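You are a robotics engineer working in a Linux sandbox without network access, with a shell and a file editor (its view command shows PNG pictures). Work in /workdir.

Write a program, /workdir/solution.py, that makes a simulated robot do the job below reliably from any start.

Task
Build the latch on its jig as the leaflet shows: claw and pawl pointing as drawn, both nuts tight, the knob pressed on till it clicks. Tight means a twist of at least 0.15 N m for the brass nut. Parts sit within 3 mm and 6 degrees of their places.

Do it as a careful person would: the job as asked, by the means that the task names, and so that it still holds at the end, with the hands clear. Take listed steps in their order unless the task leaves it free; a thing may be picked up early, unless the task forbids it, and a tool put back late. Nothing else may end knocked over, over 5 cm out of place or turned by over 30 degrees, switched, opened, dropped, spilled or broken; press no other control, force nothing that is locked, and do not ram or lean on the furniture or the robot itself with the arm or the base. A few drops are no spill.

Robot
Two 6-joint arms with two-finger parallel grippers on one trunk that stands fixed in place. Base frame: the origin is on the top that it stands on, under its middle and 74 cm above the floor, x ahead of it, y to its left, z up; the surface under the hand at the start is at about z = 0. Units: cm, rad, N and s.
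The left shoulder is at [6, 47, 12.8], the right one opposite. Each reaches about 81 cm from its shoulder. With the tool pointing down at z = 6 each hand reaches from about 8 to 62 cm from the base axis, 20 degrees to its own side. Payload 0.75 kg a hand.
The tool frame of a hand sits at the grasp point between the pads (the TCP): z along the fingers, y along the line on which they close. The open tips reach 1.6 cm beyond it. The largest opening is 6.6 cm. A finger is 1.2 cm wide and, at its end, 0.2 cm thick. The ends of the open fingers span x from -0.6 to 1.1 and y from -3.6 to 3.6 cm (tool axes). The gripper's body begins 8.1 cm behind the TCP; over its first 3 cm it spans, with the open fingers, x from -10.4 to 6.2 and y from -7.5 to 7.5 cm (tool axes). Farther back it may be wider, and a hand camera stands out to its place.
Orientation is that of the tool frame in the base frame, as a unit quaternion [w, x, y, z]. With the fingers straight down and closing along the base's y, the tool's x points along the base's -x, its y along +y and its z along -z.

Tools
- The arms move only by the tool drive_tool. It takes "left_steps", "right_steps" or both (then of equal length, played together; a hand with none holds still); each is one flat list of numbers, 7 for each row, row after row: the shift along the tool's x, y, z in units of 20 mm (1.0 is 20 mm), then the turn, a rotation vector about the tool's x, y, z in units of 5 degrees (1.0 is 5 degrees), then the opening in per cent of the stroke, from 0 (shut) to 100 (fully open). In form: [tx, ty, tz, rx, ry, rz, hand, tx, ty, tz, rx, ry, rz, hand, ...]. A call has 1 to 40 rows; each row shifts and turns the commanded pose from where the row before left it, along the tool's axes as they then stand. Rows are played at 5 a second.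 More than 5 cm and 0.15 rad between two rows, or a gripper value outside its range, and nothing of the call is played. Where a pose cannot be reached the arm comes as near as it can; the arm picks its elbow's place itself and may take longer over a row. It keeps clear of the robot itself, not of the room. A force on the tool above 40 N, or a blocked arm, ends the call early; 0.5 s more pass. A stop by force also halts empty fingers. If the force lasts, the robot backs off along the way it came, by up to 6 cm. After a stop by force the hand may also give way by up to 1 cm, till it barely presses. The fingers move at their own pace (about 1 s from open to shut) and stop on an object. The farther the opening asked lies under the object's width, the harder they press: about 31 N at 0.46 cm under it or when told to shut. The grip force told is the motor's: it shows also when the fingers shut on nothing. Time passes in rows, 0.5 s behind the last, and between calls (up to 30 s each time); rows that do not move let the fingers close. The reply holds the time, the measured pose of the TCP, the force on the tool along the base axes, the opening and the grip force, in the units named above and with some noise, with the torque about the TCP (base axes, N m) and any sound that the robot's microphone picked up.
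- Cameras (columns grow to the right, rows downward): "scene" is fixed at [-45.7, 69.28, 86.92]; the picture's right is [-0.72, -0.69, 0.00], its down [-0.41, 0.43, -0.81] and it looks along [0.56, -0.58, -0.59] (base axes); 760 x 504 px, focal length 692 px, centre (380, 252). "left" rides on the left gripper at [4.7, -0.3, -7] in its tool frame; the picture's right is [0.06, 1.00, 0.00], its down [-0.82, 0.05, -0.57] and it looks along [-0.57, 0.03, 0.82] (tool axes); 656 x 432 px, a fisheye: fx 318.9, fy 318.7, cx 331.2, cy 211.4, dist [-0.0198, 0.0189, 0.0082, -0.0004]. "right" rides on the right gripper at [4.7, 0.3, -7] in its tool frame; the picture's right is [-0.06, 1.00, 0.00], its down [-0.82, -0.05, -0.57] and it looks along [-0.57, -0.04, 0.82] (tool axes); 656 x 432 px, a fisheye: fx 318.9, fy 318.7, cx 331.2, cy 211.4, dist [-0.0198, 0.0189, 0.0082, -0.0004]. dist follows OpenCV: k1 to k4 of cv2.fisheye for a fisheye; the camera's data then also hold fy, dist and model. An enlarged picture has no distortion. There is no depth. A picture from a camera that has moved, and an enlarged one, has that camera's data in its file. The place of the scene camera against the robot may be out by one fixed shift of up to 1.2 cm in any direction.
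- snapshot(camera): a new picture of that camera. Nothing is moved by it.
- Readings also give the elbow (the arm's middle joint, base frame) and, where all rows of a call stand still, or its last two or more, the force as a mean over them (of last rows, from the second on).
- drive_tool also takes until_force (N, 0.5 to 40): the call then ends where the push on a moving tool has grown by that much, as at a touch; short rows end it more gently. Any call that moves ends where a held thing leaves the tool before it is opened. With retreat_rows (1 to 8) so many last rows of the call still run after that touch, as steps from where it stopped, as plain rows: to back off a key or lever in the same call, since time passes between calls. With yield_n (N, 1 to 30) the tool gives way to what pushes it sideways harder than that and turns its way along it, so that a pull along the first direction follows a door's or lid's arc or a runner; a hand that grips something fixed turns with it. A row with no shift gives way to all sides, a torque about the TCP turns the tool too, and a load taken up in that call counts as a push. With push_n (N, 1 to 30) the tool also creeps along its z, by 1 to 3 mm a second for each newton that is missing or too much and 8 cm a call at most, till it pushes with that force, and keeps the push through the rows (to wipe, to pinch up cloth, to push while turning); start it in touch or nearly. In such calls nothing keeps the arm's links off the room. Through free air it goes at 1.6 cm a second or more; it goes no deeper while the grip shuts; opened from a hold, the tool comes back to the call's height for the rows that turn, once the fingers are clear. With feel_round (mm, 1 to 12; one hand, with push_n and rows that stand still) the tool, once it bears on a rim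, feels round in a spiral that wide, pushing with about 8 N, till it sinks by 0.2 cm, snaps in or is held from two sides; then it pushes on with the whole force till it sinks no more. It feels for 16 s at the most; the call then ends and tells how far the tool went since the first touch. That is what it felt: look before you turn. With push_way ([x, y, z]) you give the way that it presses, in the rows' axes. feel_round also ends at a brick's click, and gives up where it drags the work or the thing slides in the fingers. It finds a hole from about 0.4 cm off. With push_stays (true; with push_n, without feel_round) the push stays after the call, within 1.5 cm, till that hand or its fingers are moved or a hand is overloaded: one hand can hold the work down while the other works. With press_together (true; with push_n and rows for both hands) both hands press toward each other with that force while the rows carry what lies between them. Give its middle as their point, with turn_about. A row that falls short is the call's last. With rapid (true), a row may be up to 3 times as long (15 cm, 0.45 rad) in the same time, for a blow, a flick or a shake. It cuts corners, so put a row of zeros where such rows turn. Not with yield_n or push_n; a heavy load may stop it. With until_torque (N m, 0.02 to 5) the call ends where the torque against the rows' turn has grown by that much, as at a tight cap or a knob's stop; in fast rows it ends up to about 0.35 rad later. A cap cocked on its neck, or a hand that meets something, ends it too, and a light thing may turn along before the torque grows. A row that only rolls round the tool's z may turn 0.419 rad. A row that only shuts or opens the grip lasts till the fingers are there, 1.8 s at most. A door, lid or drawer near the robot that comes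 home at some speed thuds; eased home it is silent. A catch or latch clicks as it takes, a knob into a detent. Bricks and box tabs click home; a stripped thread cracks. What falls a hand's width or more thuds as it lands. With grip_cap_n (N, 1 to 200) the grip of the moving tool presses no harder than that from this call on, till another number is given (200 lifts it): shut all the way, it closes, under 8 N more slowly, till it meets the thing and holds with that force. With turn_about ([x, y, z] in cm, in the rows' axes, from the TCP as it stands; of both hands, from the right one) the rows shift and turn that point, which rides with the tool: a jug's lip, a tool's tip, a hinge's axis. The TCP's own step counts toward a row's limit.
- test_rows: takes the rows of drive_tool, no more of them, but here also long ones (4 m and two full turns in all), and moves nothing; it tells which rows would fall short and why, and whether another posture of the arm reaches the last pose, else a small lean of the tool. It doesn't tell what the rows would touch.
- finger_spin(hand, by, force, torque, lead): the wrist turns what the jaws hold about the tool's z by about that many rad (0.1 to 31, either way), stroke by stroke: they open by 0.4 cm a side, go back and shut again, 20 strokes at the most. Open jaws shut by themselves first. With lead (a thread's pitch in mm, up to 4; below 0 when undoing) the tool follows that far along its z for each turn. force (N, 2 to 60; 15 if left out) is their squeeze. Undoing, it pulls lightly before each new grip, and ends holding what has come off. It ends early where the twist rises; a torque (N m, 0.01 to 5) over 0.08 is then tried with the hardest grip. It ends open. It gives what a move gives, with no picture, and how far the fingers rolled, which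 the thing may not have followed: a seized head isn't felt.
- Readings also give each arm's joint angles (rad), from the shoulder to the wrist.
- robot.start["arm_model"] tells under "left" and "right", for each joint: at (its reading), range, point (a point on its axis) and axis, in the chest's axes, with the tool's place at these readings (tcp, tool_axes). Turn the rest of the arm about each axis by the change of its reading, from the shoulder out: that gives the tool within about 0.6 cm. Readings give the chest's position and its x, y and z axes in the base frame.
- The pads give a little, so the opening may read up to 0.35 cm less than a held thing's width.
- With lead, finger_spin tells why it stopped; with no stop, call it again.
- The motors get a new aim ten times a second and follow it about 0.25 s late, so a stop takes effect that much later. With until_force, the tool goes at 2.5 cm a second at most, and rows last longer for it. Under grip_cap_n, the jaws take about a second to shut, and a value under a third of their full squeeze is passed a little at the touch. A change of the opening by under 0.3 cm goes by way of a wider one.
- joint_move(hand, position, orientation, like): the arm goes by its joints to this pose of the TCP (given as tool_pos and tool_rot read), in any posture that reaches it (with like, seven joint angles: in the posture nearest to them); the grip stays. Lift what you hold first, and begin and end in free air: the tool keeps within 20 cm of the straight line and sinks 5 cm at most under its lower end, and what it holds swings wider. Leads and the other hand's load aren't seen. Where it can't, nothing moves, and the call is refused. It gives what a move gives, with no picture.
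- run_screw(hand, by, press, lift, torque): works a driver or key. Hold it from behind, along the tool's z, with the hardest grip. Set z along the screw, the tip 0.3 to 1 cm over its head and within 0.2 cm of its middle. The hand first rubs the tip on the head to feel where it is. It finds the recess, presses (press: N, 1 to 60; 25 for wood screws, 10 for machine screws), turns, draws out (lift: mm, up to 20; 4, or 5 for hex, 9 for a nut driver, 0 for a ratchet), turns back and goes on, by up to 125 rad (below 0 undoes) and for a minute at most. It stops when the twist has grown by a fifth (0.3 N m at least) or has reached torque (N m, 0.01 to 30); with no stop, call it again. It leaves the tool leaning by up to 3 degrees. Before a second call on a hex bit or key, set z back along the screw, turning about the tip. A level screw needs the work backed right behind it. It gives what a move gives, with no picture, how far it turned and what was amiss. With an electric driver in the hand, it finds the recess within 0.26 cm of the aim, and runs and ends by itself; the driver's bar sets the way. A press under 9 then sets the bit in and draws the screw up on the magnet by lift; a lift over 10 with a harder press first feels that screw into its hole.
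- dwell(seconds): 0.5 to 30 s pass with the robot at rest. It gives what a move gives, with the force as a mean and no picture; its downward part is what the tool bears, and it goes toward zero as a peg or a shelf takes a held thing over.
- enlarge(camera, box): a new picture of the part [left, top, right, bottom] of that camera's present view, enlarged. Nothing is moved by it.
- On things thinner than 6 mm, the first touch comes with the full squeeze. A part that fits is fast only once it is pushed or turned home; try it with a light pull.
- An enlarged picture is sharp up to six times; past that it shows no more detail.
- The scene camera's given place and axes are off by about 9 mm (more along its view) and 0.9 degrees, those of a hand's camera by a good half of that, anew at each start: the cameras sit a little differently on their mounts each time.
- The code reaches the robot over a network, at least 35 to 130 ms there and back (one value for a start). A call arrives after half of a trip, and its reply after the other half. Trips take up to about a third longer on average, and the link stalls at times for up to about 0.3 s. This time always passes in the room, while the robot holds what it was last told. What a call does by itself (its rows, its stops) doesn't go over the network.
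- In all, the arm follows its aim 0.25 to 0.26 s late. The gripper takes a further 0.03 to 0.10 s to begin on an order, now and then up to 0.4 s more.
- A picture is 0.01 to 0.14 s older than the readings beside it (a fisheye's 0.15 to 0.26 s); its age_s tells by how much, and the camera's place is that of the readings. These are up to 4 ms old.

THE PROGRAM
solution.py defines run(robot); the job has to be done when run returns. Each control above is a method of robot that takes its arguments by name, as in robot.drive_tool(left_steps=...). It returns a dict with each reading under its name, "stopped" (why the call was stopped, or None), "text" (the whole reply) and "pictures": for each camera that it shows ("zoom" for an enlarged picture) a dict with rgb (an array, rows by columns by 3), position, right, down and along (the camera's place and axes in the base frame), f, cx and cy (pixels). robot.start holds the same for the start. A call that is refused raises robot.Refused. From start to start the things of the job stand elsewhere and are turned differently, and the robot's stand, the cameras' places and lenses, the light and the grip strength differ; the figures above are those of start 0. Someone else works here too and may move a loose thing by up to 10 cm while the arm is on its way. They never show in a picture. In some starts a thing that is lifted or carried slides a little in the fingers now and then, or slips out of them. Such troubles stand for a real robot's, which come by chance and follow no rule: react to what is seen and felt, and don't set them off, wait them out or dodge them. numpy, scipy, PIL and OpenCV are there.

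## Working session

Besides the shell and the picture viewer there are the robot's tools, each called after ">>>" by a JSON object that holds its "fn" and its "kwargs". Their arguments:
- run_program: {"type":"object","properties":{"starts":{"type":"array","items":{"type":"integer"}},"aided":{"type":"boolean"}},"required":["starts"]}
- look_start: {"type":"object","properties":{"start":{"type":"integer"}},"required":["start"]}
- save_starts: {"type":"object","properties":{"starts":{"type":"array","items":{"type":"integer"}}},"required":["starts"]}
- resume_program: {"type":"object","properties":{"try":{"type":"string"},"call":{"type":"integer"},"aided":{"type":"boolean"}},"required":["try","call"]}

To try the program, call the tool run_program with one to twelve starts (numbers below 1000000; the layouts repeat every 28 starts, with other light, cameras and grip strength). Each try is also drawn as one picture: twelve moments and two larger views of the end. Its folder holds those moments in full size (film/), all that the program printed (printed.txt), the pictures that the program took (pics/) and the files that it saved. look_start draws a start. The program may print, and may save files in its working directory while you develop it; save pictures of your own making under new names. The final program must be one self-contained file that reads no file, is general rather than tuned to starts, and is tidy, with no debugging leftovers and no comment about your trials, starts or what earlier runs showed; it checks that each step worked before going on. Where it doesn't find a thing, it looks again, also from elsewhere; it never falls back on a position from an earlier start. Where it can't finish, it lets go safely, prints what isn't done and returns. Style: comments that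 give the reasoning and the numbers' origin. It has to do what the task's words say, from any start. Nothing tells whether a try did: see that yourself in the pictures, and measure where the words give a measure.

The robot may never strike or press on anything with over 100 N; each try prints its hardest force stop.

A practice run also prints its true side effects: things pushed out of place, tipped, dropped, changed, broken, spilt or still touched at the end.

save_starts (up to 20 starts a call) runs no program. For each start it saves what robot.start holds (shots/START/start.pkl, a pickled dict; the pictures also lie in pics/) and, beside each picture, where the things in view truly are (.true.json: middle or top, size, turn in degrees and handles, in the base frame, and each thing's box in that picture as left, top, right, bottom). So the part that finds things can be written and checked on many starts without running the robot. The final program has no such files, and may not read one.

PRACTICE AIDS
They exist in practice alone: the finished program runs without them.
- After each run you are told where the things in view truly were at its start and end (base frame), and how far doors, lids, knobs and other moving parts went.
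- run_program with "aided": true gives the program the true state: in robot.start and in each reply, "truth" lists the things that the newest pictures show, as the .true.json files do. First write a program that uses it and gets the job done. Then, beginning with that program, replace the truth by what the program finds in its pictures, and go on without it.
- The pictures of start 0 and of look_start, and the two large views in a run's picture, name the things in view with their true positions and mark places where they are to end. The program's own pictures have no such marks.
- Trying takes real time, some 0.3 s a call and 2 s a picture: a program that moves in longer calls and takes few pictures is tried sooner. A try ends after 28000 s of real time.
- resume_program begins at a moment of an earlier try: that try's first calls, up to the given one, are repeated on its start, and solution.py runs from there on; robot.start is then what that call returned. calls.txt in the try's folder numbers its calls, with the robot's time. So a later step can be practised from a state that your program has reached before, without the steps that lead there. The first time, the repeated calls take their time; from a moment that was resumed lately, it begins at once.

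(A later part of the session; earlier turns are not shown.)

```bash
cd /workdir; cat src/f_room.py src/g_find.py
```

```text
# ----------------------------------------------------------------------------------------------
# Moving and looking about without touching anything.
# ----------------------------------------------------------------------------------------------
MAST = np.array([(0, 0, 35, 62)] + [(0, 0, z, 42) for z in range(90, 700, 40)], float)  # balls


def finger_gap(points, inner, outer):
    """The least distance of balls (in the tool's frame) from fingers that sweep between two openings."""
    x, y, z, radius = points.T
    back = TIP - z  # the wedges thicken and widen by these slopes towards the palm
    planes = [z - TIP - 0.8, -60 - z, 0.94 * (-1.2 - 0.36 * back - x), 0.97 * (x - 8.8 - 0.3 * back),
              inner / 2 - np.abs(y), 0.92 * (np.abs(y) - outer / 2 - 1.6 - 0.43 * back)]
    return (np.max(planes, axis=0) - radius).min()


class Room:
    """The arms and all things found so far."""

    def __init__(self, robot):
        self.robot = robot
        self.arms = [Arm(robot, 'left'), Arm(robot, 'right')]
        self.filter = Filter(self.arms)
        self.things = []
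        self.wall = 590.0  # the arms stay in front of this x, till the leaflet shows where the wall is

    def other(self, arm):
        return self.arms[arm is self.arms[0]]

    def obstacles(self, arm, ignore=(), parked=False):
        """All that this arm must not touch, as balls; the other arm is taken as it stands, or as parked."""
        other = self.other(arm)
        own = np.vstack([other.foot(), other.balls(other.tucked(0) if parked else other.q, STROKE)[0]])
        things = [apply(thing.T, thing.dots) for thing in self.things if thing not in ignore and thing is not arm.load]
        return np.vstack([MAST, own + [0, 0, 0, 10]] + [np.insert(dots, 3, 0, axis=1) for dots in things])

    def gap(self, arm, q, obstacles, inner, outer):
        """How far the arm stays from everything. The fingers may pass closer than the rest of it."""
        balls, T = arm.balls(q, outer)
        hand, foot = balls[8:], arm.foot()
        body = min((cdist(balls[:, :3], obstacles[:, :3]) - balls[:, 3:] - obstacles[:, 3]).min(),
                   (cdist(hand[:, :3], foot[:, :3]) - hand[:, 3:] - foot[:, 3]).min(),
                   (balls[:, 2] - balls[:, 3]).min(), self.wall - (balls[:, 0] + balls[:, 3]).max())
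        folded = cdist(hand[5:8, :3], balls[5:7, :3]).min() - 60  # the cameras against the forearm
        fingers = finger_gap(np.c_[apply(inv(T), obstacles[:, :3]), obstacles[:, 3]], inner, outer)
        return min(body - 3, 3 * folded, fingers)

    def gap_under_way(self, arm, q, obstacles):
        T = arm.pose_at(q)
        gap = min(self.gap(arm, q, obstacles, 0, arm.opening), apply(T, (0, 0, TIP))[2] - 20)
        if arm.load:
            dots = apply(T @ arm.load.local, arm.load.dots)
            gap = min(gap, dots[:, 2].min(), (cdist(dots, obstacles[:, :3]) - obstacles[:, 3]).min())
        return gap

    def route(self, arm, goal):
        """The most direct way to a posture that keeps 2 cm clear, or as clear as its ends are."""
        obstacles, start = self.obstacles(arm), arm.wanted
        wanted = min([20.0] + [self.gap_under_way(arm, q, obstacles) - 1.5 for q in (start, goal)])

        def detours(q):
            lifted = [arm.joints_for(raised(arm.pose_at(q), mm), slack=0.05) for mm in (30, 70, 130)]
            return [[]] + [[up] for up in lifted if up is not None] + [
                [up for up in lifted[:1] if up is not None] + [arm.tucked(q[0], q[5])]]

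        paths = []
        for out, back in itertools.product(detours(start), detours(goal)):
            stops = [start] + out + back[::-1] + [goal]
            paths.append([q for pair in itertools.pairwise(stops) for q in arm.between(*pair)])
        best_gap, best = 0.0, None
        for path in sorted(paths, key=len):
            gap = math.inf
            for a, b in itertools.pairwise([start] + path):
                gap = min(gap, *(self.gap_under_way(arm, q, obstacles) for q in ((a + b) / 2, b)))
                if gap <= min(best_gap, wanted):
                    break
            if gap > wanted:
                return path
            if gap > best_gap:
                best_gap, best = gap, path
        if best is None:
            raise Trouble(f'the {arm.side} hand has no free way')
        return best

    def travel(self, arm, goal):
        """Go to a posture through free air, with the other arm out of the way."""
        if goal is None:
            raise Trouble(f'the {arm.side} hand cannot reach that far')
        other = self.other(arm)
        if np.abs(other.wanted - other.tucked(0)).max() > 0.1 and np.abs(goal - arm.tucked(0)).max() > 0.1:
            self.park(other)
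        for attempts_left in (2, 1, 0):
            try:
                arm.follow(self.route(arm, goal), rest=2)
                return arm.learn_lag(0.4)
            except Stopped:
                # The joints' friction alone can read as a force, so the move gets another go.
                if not attempts_left:
                    raise

    def park(self, arm):
        self.travel(arm, arm.tucked(0))

    # --- Looking

    def viewpoint(self, arm, point, distance, slants=(20, 10, 30, 40), bearings=range(0, 360, 20)):
        """The nearest free posture whose camera looks at the point, slanting from the vertical by so much."""
        obstacles = self.obstacles(arm, parked=True)
        for slant in slants:
            postures = []
            for bearing in bearings:
                camera = shift(*point) @ turn('z', bearing - 90) @ turn('x', 180 + slant) @ shift(0, 0, -distance)
                postures.append(arm.joints_for(camera @ turn('z', 180) @ inv(arm.camera_mount)))
            for q in sorted((q for q in postures if q is not None), key=lambda q: np.linalg.norm(q - arm.wanted)):
                if self.gap_under_way(arm, q, obstacles) > 25:
                    return q
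        return None

    def picture(self, arm, point, radius):
        """An enlarged picture of what lies within that radius of the point."""
        lens, size = arm.lens, np.array(arm.lens['rgb'].shape[1::-1])
        x, y, z = apply(inv(arm.T @ arm.camera_mount @ untwist(arm.errors[12:])), point)
        # In a fisheye the distance from the centre is the focal length times the angle.
        centre = (lens['cx'], lens['cy']) + lens['f'] * math.atan2(math.hypot(x, y), z) * unit(np.array([x, y]))
        half = int(np.clip(lens['f'] * math.atan2(radius, math.hypot(x, y, z)), 55, 190))
        centre = np.clip(centre, half + 1, size - half - 1).astype(int)
        reply = self.robot.enlarge(camera=arm.side, box=np.r_[centre - half, centre + half].tolist())
        return self.filter.begin_view(arm, reply['pictures']['zoom'])

    def in_front(self, arm):
        """All that may hide something in this arm's pictures."""
        return self.things + [Body(fingers_shape(arm.opening, slack=0.7), arm.T)]

    def see(self, arm, view, thing, least=0.55, stray=None):
        return self.filter.observe(arm, view, thing, self.in_front(arm), least, stray)

    def see_fingers(self, arm):
        """The open fingers show how the camera sits on its mount."""
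        fingers = Thing('fingers', fingers_shape(arm.opening))
        self.filter.put(fingers, arm, np.eye(4), 0.2, 0.2)
        return self.filter.observe(arm, self.picture(arm, apply(arm.T, (4, 0, 0)), 50), fingers, least=0.75)


# ----------------------------------------------------------------------------------------------
# Finding the things: patches of the right colour say where to try a shape, its edges say whether it is there.
# ----------------------------------------------------------------------------------------------
class Kind(NamedTuple):
    colour: str
    count: int
    period: float = 360.0  # the turn after which it looks the same; 0 if it is round
    propped: bool = False  # it may lie on a rest, or lean on one


KINDS = {  # each before those that it may lie on
    'jig': Kind('grey', 1), 'bracket': Kind('grey', 1, propped=True), 'strap': Kind('blue', 1, 180, True),
    'bracket rest': Kind('grey', 1, 180), 'pawl': Kind('grey', 1), 'claw': Kind('brass', 1),
    'bolt': Kind('grey', 2, 60), 'nut': Kind('brass', 2, 0), 'knob': Kind('red', 1, 0),
}
TABLE = (20, 640, -620, 520)  # x from, to, y from, to: all of it that the arms can reach
BEHIND_LEAFLET = 200.0  # the leaflet's stand takes up this much of the table, from its foot to the wall


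def turns(kind, step):
    period = KINDS[kind].period
    return np.arange(0, period, step) if period else [0.0]


def lying_doubt(kind, mm, degrees):
    """How well a thing on the table is known: its place and turn by so much, its height and lean by its kind."""
    height, lean = (5.0, 6.0) if KINDS[kind].propped else (0.1, 0.15)
    return (mm, mm, height), (lean, lean, degrees if KINDS[kind].period else 0.1)


def fills(view, body, colour, blind):
    """Whether the body's visible outline holds its colour, with little more of that round it."""
    scale = view.scale(apply(body.T, body.shape.middle()))
    outline, mask = view.silhouette(body), view.colours()[colour][~blind]
    inside, round_it = outline[~blind], (grown(outline, 4 * scale) & ~grown(outline, 1.5 * scale))[~blind]
    return (inside.sum() > 0.3 * outline.sum() and mask[inside].mean() > 0.5
            and mask[round_it].sum() < 0.3 * round_it.sum())


class Finder(Room):
    jig = None

    def known(self, kind):
        return [thing for thing in self.things if thing.kind == kind]

    def missing(self, kinds):
        return [kind for kind in kinds if len(self.known(kind)) < KINDS[kind].count]

    def add(self, kind, T, mm, degrees):
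        thing = Thing(kind)
        self.filter.put(thing, None, T, mm, degrees)
        self.things.append(thing)
        return thing

    def blind(self, arm, view, bodies):
        """The pixels that show these bodies, the robot, or nothing of the table."""
        mask = np.zeros(view.size[::-1], np.uint8)
        other = self.other(arm)
        for ball in np.vstack([MAST, arm.foot(), other.foot(), other.balls(other.q, STROKE)[0]]):
            point = apply(inv(view.T), ball[:3])
            if point[2] > 1.5 * ball[3] and view.inside(view.pixels(point), -600):
                cv2.circle(mask, view.pixels(point).astype(int).tolist(), int(view.f * ball[3] / point[2]), 1, -1)
        x, y, _ = view.on_level(np.indices(view.size).T).transpose(2, 0, 1)
        mask = (mask > 0) | (x < TABLE[0] - 40) | (x > TABLE[1] + 40) | (y < TABLE[2] - 40) | (y > TABLE[3] + 40)
        for foot in self.arms:
            mask |= np.hypot(x - foot.shoulder[0], y - foot.shoulder[1]) < 115
        for body in bodies:
            mask |= grown(view.silhouette(body), 20 if body.shape is SHAPES['leaflet'] else 5)
        return mask

    def try_patch(self, arm, view, kind, pixels, blind):
        """Fit the kind's shape to a patch; returns its pose, or None if it is something else."""
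        shape, others = SHAPES[kind], self.in_front(arm)
        height = shape.middle()[2] + REST_HEIGHT / 2 * KINDS[kind].propped
        centre = view.on_level(pixels.mean(0), height)
        guesses = [shift(*centre) @ turn('z', angle) @ shift(*-shape.middle())
                   for angle in turns(kind, np.clip(400 / shape.radius(), 5, 15))]
        if not 0.3 < len(pixels) / max(view.silhouette(Body(shape, guesses[0])).sum(), 1) < 3.5:
            return None
        doubt = spread(guesses[0], shape.middle(), (10, 10, 0.01), 1)
        traces = []
        for _, T in likeliest(view, shape, guesses, doubt, 0.7 * shape.radius() * view.scale(centre), others)[:4]:
            # The camera's own place may be out, so even what lies flat gets some freedom.
            mm, degrees = np.hypot(lying_doubt(kind, 3, 4), [[self.unsure(arm)], [self.unsure(arm) / 5]])
            traces.append(fit(view, Body(shape, T), T, spread(T, shape.middle(), mm, degrees), others, 9))
        best = max(traces, key=Trace.support)
        # The less of it there is to see, the better that has to fit.
        convincing = best.shown > 0.45 and best.support() > 0.55 + 0.45 * (1 - best.shown)
        if convincing and fills(view, best.body, KINDS[kind].colour, blind):
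            return best.body.T
        return None

    def unsure(self, arm):
        """How far (mm) this arm's picture of the table may be out."""
        J = (adjoint(inv(pose(arm.T[:3, 3] * (1, 1, 0)))) @ self.filter.slopes(arm))[:3]
        return math.sqrt(np.trace(J @ self.filter.P @ J.T) / 3)

    def recognise(self, arm, view, kinds):
        """Add the things of these kinds that the picture shows and that are not known yet."""
        blind = self.blind(arm, view, self.in_front(arm))
        for kind in self.missing(kinds):
            mask = (view.colours()[KINDS[kind].colour] & ~blind).astype(np.uint8)
            count, labels, stats, _ = cv2.connectedComponentsWithStats(cv2.morphologyEx(mask, cv2.MORPH_OPEN, None))
            for label in np.flatnonzero(stats[1:, cv2.CC_STAT_AREA] > 80) + 1:
                T = self.try_patch(arm, view, kind, np.argwhere(labels == label)[:, ::-1], blind)
                if T is None:
                    continue
                if not KINDS[kind].propped:
                    middle = SHAPES[kind].middle()
                    place = view.on_level(view.project(apply(T, middle)), middle[2])
                    T = shift(*place) @ turn('z', yaw_of(T)) @ shift(*-middle)
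                thing = self.add(kind, T, *lying_doubt(kind, 3 + 2 * self.unsure(arm), 3 + self.unsure(arm) / 4))
                if not self.see(arm, view, thing):
                    self.things.remove(thing)
                elif kind == 'strap' and not self.known('strap rest'):  # all but hidden under it
                    self.add('strap rest', shift(*thing.T[:2, 3], 0) @ turn('z', yaw_of(thing.T)), 1, 1)
                blind = self.blind(arm, view, self.in_front(arm))
                if not self.missing([kind]):
                    break

    def survey(self, kinds, near, afresh=False):
        """Look over the table, outwards from that point, till these kinds are all there."""
        x0, x1, y0, y1 = TABLE
        cells = np.insert(np.mgrid[x0 + 30:x1 - 50:40, y0 + 50:y1 - 100:40].reshape(2, -1).T, 2, 0.0, axis=1)
        for x, y, radius in [(0, 0, 70)] + [(*arm.shoulder[:2], 120) for arm in self.arms]:
            cells = cells[np.hypot(cells[:, 0] - x, cells[:, 1] - y) > radius]
        for leaflet in self.known('leaflet'):
            x, y, _ = apply(inv(leaflet.T), cells).T
            cells = cells[(np.abs(x) > 220) | (y < -15)]
        while len(cells) and self.missing(kinds):
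            distances = cdist(cells, cells)
            best = ((distances < 150).sum(1) - np.linalg.norm(cells - near, axis=1) / 15).argmax()
            unseen = distances[best] > 70
            for arm in self.arms[::1 if cells[best, 1] > -20 else -1]:
                posture = self.viewpoint(arm, cells[best], *((330, (35, 25, 45)) if afresh else (400, (10, 20, 30))))
                if posture is not None:
                    self.travel(arm, posture)
                    view = self.picture(arm, cells[best], 200)
                    for jig in self.known('jig'):
                        self.see(arm, view, jig)
                    self.recognise(arm, view, KINDS if self.known('leaflet') else kinds)
                    # A place counts as seen if a part there would not be cut by the fingers or the picture's rim.
                    margin = 35 * view.scale(cells[best])
                    covered = grown(view.silhouette(Body(fingers_shape(arm.opening), arm.T)), margin)
                    pixels = view.project(cells)
                    x, y = np.clip(pixels, 0, view.size - 1).astype(int).T
                    unseen &= ~view.inside(pixels, margin) | covered[y, x]
                    break
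            cells = cells[unseen]

    def learn_arm(self, arm, jig):
        """Pictures of the jig from three sides tell this arm's errors apart."""
        x, y, _ = jig.middle() - arm.shoulder
        facing, seen = math.degrees(math.atan2(y, x)), 0
        for distance, side in ((320, 0), (230, -45), (230, 45), (260, 0), (260, -25), (260, 25)):
            posture = self.viewpoint(arm, jig.middle(), distance, (30, 40, 20), facing + side + np.array([-15, 0, 15]))
            if posture is not None:
                self.travel(arm, posture)
                seen += self.see(arm, self.picture(arm, jig.middle(), 100), jig, least=0.65)
            if seen == 3:
                return
        if seen < 2:
            raise Trouble(f'the {arm.side} hand cannot make out the jig')

    def find_leaflet(self, leaflet):
        """The leaflet matters as an obstacle only, so it is fitted on its own, whole in one picture."""
        guess, shape = leaflet.T, leaflet.shape
        doubt = spread(guess, (0, 0, 0), (20, 40, 1), (0.7, 0.7, 3))
        for arm in self.arms[::1 if guess[1, 3] > -30 else -1]:
            posture = self.viewpoint(arm, leaflet.middle(), 400, (55, 45, 65), range(-50, 51, 10))
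            if posture is not None:
                self.travel(arm, posture)
                view = self.picture(arm, leaflet.middle(), 300)
                trace = locate(view, shape, guess, doubt, self.in_front(arm)[-1:])
                if trace.support() > 0.7:
                    leaflet.local = trace.body.T
                    return

    def get_bearings(self):
        for arm in self.arms[::-1]:
            self.park(arm)
            if not self.see_fingers(arm):
                self.travel(arm, arm.tucked(0.4))
                self.see_fingers(arm)
        for afresh in (False, True):
            self.survey(['jig'], near=(330, 0, 0), afresh=afresh)
        if not self.known('jig'):
            raise Trouble('the jig is not to be found')
        self.jig = self.known('jig')[0]
        if not self.known('leaflet'):
            self.add('leaflet', self.jig.T @ shift(0, 125, 0), 1, 1)  # it stands behind the jig
        (leaflet,) = self.known('leaflet')
        self.wall = leaflet.T[0, 3] + BEHIND_LEAFLET
        for arm in self.arms:
            self.learn_arm(arm, self.jig)
        self.find_leaflet(leaflet)
        self.wall = leaflet.T[0, 3] + BEHIND_LEAFLET
        self.find_parts(self.jig.middle())

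    def find_parts(self, near):
        for afresh in (False, True):
            self.survey([kind for kind in KINDS if kind != 'bracket rest'], near, afresh)

    def look_again(self, thing, stray):
        """Look for a thing near its place from other sides; says whether it is there."""
        middle = thing.middle()
        for arm, slants in itertools.product(self.arms[::1 if middle[1] > 0 else -1], ((10, 20), (35, 45, 25))):
            posture = self.viewpoint(arm, middle, 200, slants)
            if posture is not None:
                self.travel(arm, posture)
                view = self.picture(arm, middle, 90)
                self.see(arm, view, self.jig)
                if self.see(arm, view, thing, least=0.65, stray=stray):
                    return True
        return False
```

```bash
cd /workdir; cat src/h_plan.py src/i_hands.py
```

```text
# ----------------------------------------------------------------------------------------------
# Choosing a hand and a grip that suit both where a part lies and where it goes.
# ----------------------------------------------------------------------------------------------
STANDOFF = 45.0  # the hand comes in and leaves along its own axis over this distance
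SPARE = 12.0     # the fingers open this much wider than the part


class Grip(NamedTuple):
    T: np.ndarray  # the tool's pose in the part's frame
    width: float
    cost: float


class Plan(NamedTuple):
    cost: float
    arm: Arm
    grip: Grip
    goal: np.ndarray


def pinches(face, low, width, angles, pitches=(0, 10, 20, 30, 40, -10, -20, -30)):
    """Grips from above a frame of the part, with the fingertips down at that height in it.

    At angle 0 they close along the frame's y. A negative pitch brings the camera down towards the work.
    """
    grips = []
    for angle, pitch in itertools.product(angles, pitches):
        G = turn('z', angle) @ turn('y', pitch) @ DOWN
        x, y, _ = apply(G, (3.8, 0, TIP - 3))  # the middle of the pads' ends
        lowest = apply(G, [(-1.2, 0, TIP), (8.8, 0, TIP)])[:, 2].min()
        grips.append(Grip(face @ shift(-x, -y, low - lowest) @ G, width, (pitch / (30 if pitch > 0 else 20)) ** 2))
    return grips


def coaxial(low, width):
    """Grips whose axis is that of a round part, to turn it or to press it."""
    return [Grip(shift(0, 0, low + TIP) @ turn('z', angle) @ DOWN, width, 0.0) for angle in range(0, 360, 15)]


GRIPS = {
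    'bolt': pinches(np.eye(4), HEAD + 2.5, 10.8, range(0, 360, 15)),
    'bracket': pinches(FLANGE @ turn('x', -90) @ shift(-2.5, -1.2, 0), 5.5, 2.4, (0, 180)),
    'pawl': pinches(shift(-9, 15, 0), 1.2, 20.5, (-54, 126)),
    'claw': pinches(shift(0.5, -22, 0), 1.2, 33.8, (-95.4, 84.6)),
    'strap': pinches(np.eye(4), -2.0, 19.0, (0, 180)),
    'nut': pinches(np.eye(4), 3.0, 20.5, range(0, 360, 15)),
    'knob': pinches(np.eye(4), 14.0, 18.0, range(0, 360, 15)),
}
FITTING_GRIPS = GRIPS | {'nut': coaxial(2.5, 20.5)}
# These would not fit in on the jig, but they may free a lever that lies awkwardly.
GRIPS['pawl'] = GRIPS['pawl'] + pinches(shift(15, 1, 0), 1.2, 18.0, (0, 180))
GRIPS['claw'] = GRIPS['claw'] + pinches(shift(2, -3.6, 0), 1.2, 23.7, (0, 180))
# How high over its place a part is before it can be moved sideways, and the fingers once they have left it.
RISE = {'bolt': 35.0, 'bracket': 39.0, 'pawl': 36.0, 'claw': 36.0, 'strap': 28.0, 'nut': 22.0, 'knob': 22.0}


class Planner(Finder):
    def effort(self, arm, T, grip, obstacles, rise, least=0.0):
        """How awkward it is to hold a part that is at T, to lift it and to leave it; inf if that cannot be."""
        tool = T @ grip.T
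        postures = []
        for P in (raised(tool, rise), tool @ shift(0, 0, -rise), tool):
            postures.append(arm.joints_for(P, slack=-least / 30))
            if postures[-1] is None:
                return math.inf
        obstacles = obstacles[np.linalg.norm(obstacles[:, :3] - tool[:3, 3], axis=1) < 350]
        gap = min(self.gap(arm, q, obstacles, grip.width, grip.width + SPARE) for q in postures)
        if gap < least or np.abs(np.diff(postures, axis=0)).max() > 1:
            return math.inf
        to_limits = np.minimum(postures - LOWEST, HIGHEST - postures).min(0)
        stretch = max(1.2 - postures[-1][2], 0)  # a stretched arm sags and sticks more
        setbacks = sum(2 * math.exp(-(np.linalg.norm(postures[-1] - q) / 0.4) ** 2) for q in arm.setbacks)
        return 3 / (gap - least + 1) + 8 * (np.maximum(0.3 - to_limits, 0) ** 2).sum() + stretch + setbacks

    def plan(self, thing, T, goals, grips, arms=None):
        """The best way to take the thing from T to one of the goals, which are (cost, pose) pairs, or None."""
        best = Plan(math.inf, None, None, None)
        for arm in arms or self.arms:
            obstacles = self.obstacles(arm, ignore=[thing], parked=True)
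            for grip in sorted(grips, key=lambda grip: grip.cost):
                if grip.cost >= best.cost:
                    break
                pick = grip.cost + self.effort(arm, T, grip, obstacles, STANDOFF)
                for cost, goal in goals:
                    if pick + cost < best.cost:
                        cost += pick + self.effort(arm, goal, grip, obstacles, RISE[thing.kind])
                        tools = [P @ grip.T @ shift(0, 0, -back) for P in (T, goal) for back in (0, STANDOFF)]
                        if cost < best.cost and all(arm.permitted(tool) for tool in tools):
                            best = Plan(cost, arm, grip, goal)
        return best if best.arm else None

    def free_spots(self, thing):
        """Places for the thing's middle with room for the fingers round it, the handiest for both arms first."""
        spots = np.insert(np.mgrid[130:460:25, -300:301:25].reshape(2, -1).T, 2, 0.0, axis=1)
        balls = np.vstack([self.obstacles(arm, ignore=[thing], parked=True) for arm in self.arms])
        balls = balls[balls[:, 2] - balls[:, 3] < 60]
        room = (cdist(spots[:, :2], balls[:, :2]) - balls[:, 3]).min(1) - thing.shape.radius()
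        for jig in self.known('jig'):
            room[np.linalg.norm(spots - jig.T[:3, 3], axis=1) < 90] = 0
        reach = cdist(spots, [arm.shoulder for arm in self.arms]).max(1)
        order = np.argsort(reach - 4 * np.minimum(room, 45))
        return spots[order][room[order] > 15]

    def plan_relay(self, thing, goals):
        """A first move to a free place on the table, from where the thing can be taken to one of the goals."""
        best, found = None, 0
        for spot in self.free_spots(thing)[:90:3]:
            poses = lying_at(thing, spot, KINDS[thing.kind].period or 45)
            onward = [(self.plan(thing, T, goals, FITTING_GRIPS[thing.kind]), T) for T in poses]
            stops = [(plan.cost, T @ turn('z', angle)) for plan, T in onward if plan for angle in twins(thing.kind, 60)]
            plan = self.plan(thing, thing.T, stops, GRIPS[thing.kind]) if stops else None
            if plan:
                best, found = min(best or plan, plan, key=lambda plan: plan.cost), found + 1
            if found == 3:
                break
        return best


def twins(kind, step=15):
    """The turns about its own axis that leave a part as it was."""
    return np.arange(0, 360, KINDS[kind].period or step)


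def lying_at(thing, spot, up_to):
    """Poses of the thing with its middle over that spot, turned in steps of 45 degrees."""
    middle = thing.shape.middle() * (1, 1, 0)
    return [shift(*spot) @ turn('z', angle) @ shift(*-middle) for angle in np.arange(0, up_to, 45)]


# ----------------------------------------------------------------------------------------------
# Taking parts up and setting them down.
# ----------------------------------------------------------------------------------------------
FINGERTIPS = [(3.8, y, TIP) for y in (-15, 15)]
SLIDE = (4, 1, 7), (4, 12, 4)  # how a part can stray between the pads (mm and degrees, in the tool's axes)
ASKEW = (3, 3, 7), (8, 8, 10)  # how a part may lie on the jig if it has not gone home


def apart(A, B, points):
    """How far each of these points of a body lies, at pose A, from where it lies at pose B."""
    return apply(A, points) - apply(B, points)


class Hands(Planner):
    def look(self, arm, thing, around=(), stray=None):
        """One picture of the thing and of what is around it; says whether the thing was made out."""
        view = self.picture(arm, thing.middle(), max(thing.shape.radius() + 25, 75 * bool(around)))
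        for other in around:
            self.see(arm, view, other, least=0.6)
        return self.see(arm, view, thing, least=0.6, stray=stray)

    @staticmethod
    def creep(arm, T, distances, away=UP):
        """Near a pose by way of these distances from it, correcting the aim at each; False if held back.

        Friction swallows a small step back, but joints that keep turning one way follow any correction.
        """
        for mm in distances:
            arm.follow(arm.line(shift(*mm * away) @ T, 4), rest=1)
            note('creep', mm, apart(arm.T, shift(*mm * away) @ T, FINGERTIPS).mean(0))
            if apart(arm.T, shift(*mm * away) @ T, FINGERTIPS).mean(0) @ away > 3.5 and arm.force @ away > 6:
                return False
            arm.learn_lag(0.5)
        return True

    def refind(self, arm, thing):
        """Look at a part that lies loose, allowing that it has been moved a little."""
        self.filter.loosen(thing, *lying_doubt(thing.kind, 2, 3))
        if not self.look(arm, thing, stray=ASKEW if thing.holder else lying_doubt(thing.kind, 6, 8)):
            raise Missing(thing)

    def take_hold(self, thing, arm, grip):
        before = thing.T
        self.travel(arm, arm.joints_for(thing.T @ grip.T @ shift(0, 0, -STANDOFF), slack=0.05))
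        arm.set_opening(grip.width + SPARE)
        self.refind(arm, thing)
        note('refound', np.abs(apart(thing.T @ grip.T, before @ grip.T, FINGERTIPS)).max())
        if self.effort(arm, thing.T, grip, self.obstacles(arm, ignore=[thing]), STANDOFF, least=-1.5) == math.inf:
            raise Trouble(f'the {thing.kind} needs another grip')
        away = -(thing.T @ grip.T)[:3, 2]
        # The last look is from just over the part, so that the arm's errors have no way left to change.
        self.creep(arm, thing.T @ grip.T, (28, 20), away)
        self.filter.loosen(thing, 0.2, 0.3)
        if not self.look(arm, thing, stray=lying_doubt(thing.kind, 4, 6)):
            raise Missing(thing)
        if not self.creep(arm, thing.T @ grip.T, (13, 8, 4), away):
            raise Trouble(f'the fingers are held back over the {thing.kind}')
        arm.follow(arm.line(thing.T @ grip.T, 2), rest=1)
        arm.set_opening(0)
        note('grip', thing.kind, arm.opening, grip.width, twist(inv(thing.T @ grip.T) @ arm.T))
        if not max(grip.width - 4, 1) < arm.opening < grip.width + 3:
            arm.set_opening(grip.width + SPARE)
            raise Trouble(f'the fingers did not close well on the {thing.kind}')
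        self.filter.hand_over(thing, arm)
        arm.load = thing
        self.filter.loosen(thing, (0.4, 1.0, 0.4), 2.0)

    def pick(self, thing, arm, grip):
        self.take_hold(thing, arm, grip)
        arm.follow(arm.line(raised(arm.T, STANDOFF), 6), rest=2)
        self.check_load(arm)

    def sees_load(self, arm, around=(), touched=False):
        """See how the part sits in the fingers. It may slide at any time, and a touch swings it between the pads."""
        thing = arm.load
        before = thing.local
        pinch = apply(inv(thing.local), (3.8, 0, TIP - 3))
        self.filter.loosen(thing, 0.5 if touched else 0.15, (0.5, 4.0 if touched else 0.7, 0.5), pinch)
        if thing.kind == 'bolt':  # its shank is round, so little keeps it from turning between the pads
            self.filter.loosen(thing, 0, (0, 0, 6), axes=thing.local[:3, :3])
        seen = self.look(arm, thing, around, SLIDE) or self.look(arm, thing, stray=1.8 * np.array(SLIDE))
        note('load', thing.kind, arm.opening, apart(thing.local, before, thing.shape.middle()), np.degrees(twist(thing.local @ inv(before))[3:]))
        return seen

    def check_load(self, arm, around=(), touched=False):
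        if not self.sees_load(arm, around, touched):
            raise Trouble(f'the {arm.load.kind} cannot be made out in the hand')

    def let_go(self, arm, holder, spare=SPARE):
        thing, arm.load = arm.load, None
        self.filter.hand_over(thing, holder)
        arm.set_opening(arm.opening + 1 + spare)

    @staticmethod
    def back_out(arm, mm):
        arm.follow(arm.line(arm.T @ shift(0, 0, -mm), 6), rest=2)

    def set_down(self, arm, T):
        """Put what the hand holds on the table at T. It goes down till it touches, wherever it sits in the fingers."""
        thing = arm.load
        self.travel(arm, arm.joints_for(raised(T, 35) @ inv(thing.local), slack=0.09))
        heights = (14, 8, 4) if self.sees_load(arm) else range(28, 0, -4)
        if self.creep(arm, T @ inv(thing.local), heights):
            arm.follow(arm.line(raised(T, -0.5) @ inv(thing.local), 2), rest=2)
        self.let_go(arm, None)
        self.filter.put(thing, None, T, *lying_doubt(thing.kind, 3, 4))
        self.back_out(arm, RISE[thing.kind])
        self.refind(arm, thing)

    def put_away(self, arm):
        """Set down what the hand holds, on the handiest free place that this grip can reach."""
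        thing, obstacles = arm.load, self.obstacles(arm, parked=True)
        grip = Grip(inv(thing.local), arm.opening, 0.0)
        for spot in self.free_spots(thing):
            effort, T = min(((self.effort(arm, T, grip, obstacles, STANDOFF), T) for T in lying_at(thing, spot, 360)),
                            key=lambda pair: pair[0])
            if effort < 3 and arm.permitted(T @ grip.T):
                return self.set_down(arm, T)
        raise Trouble(f'there is no place for the {thing.kind}')
```

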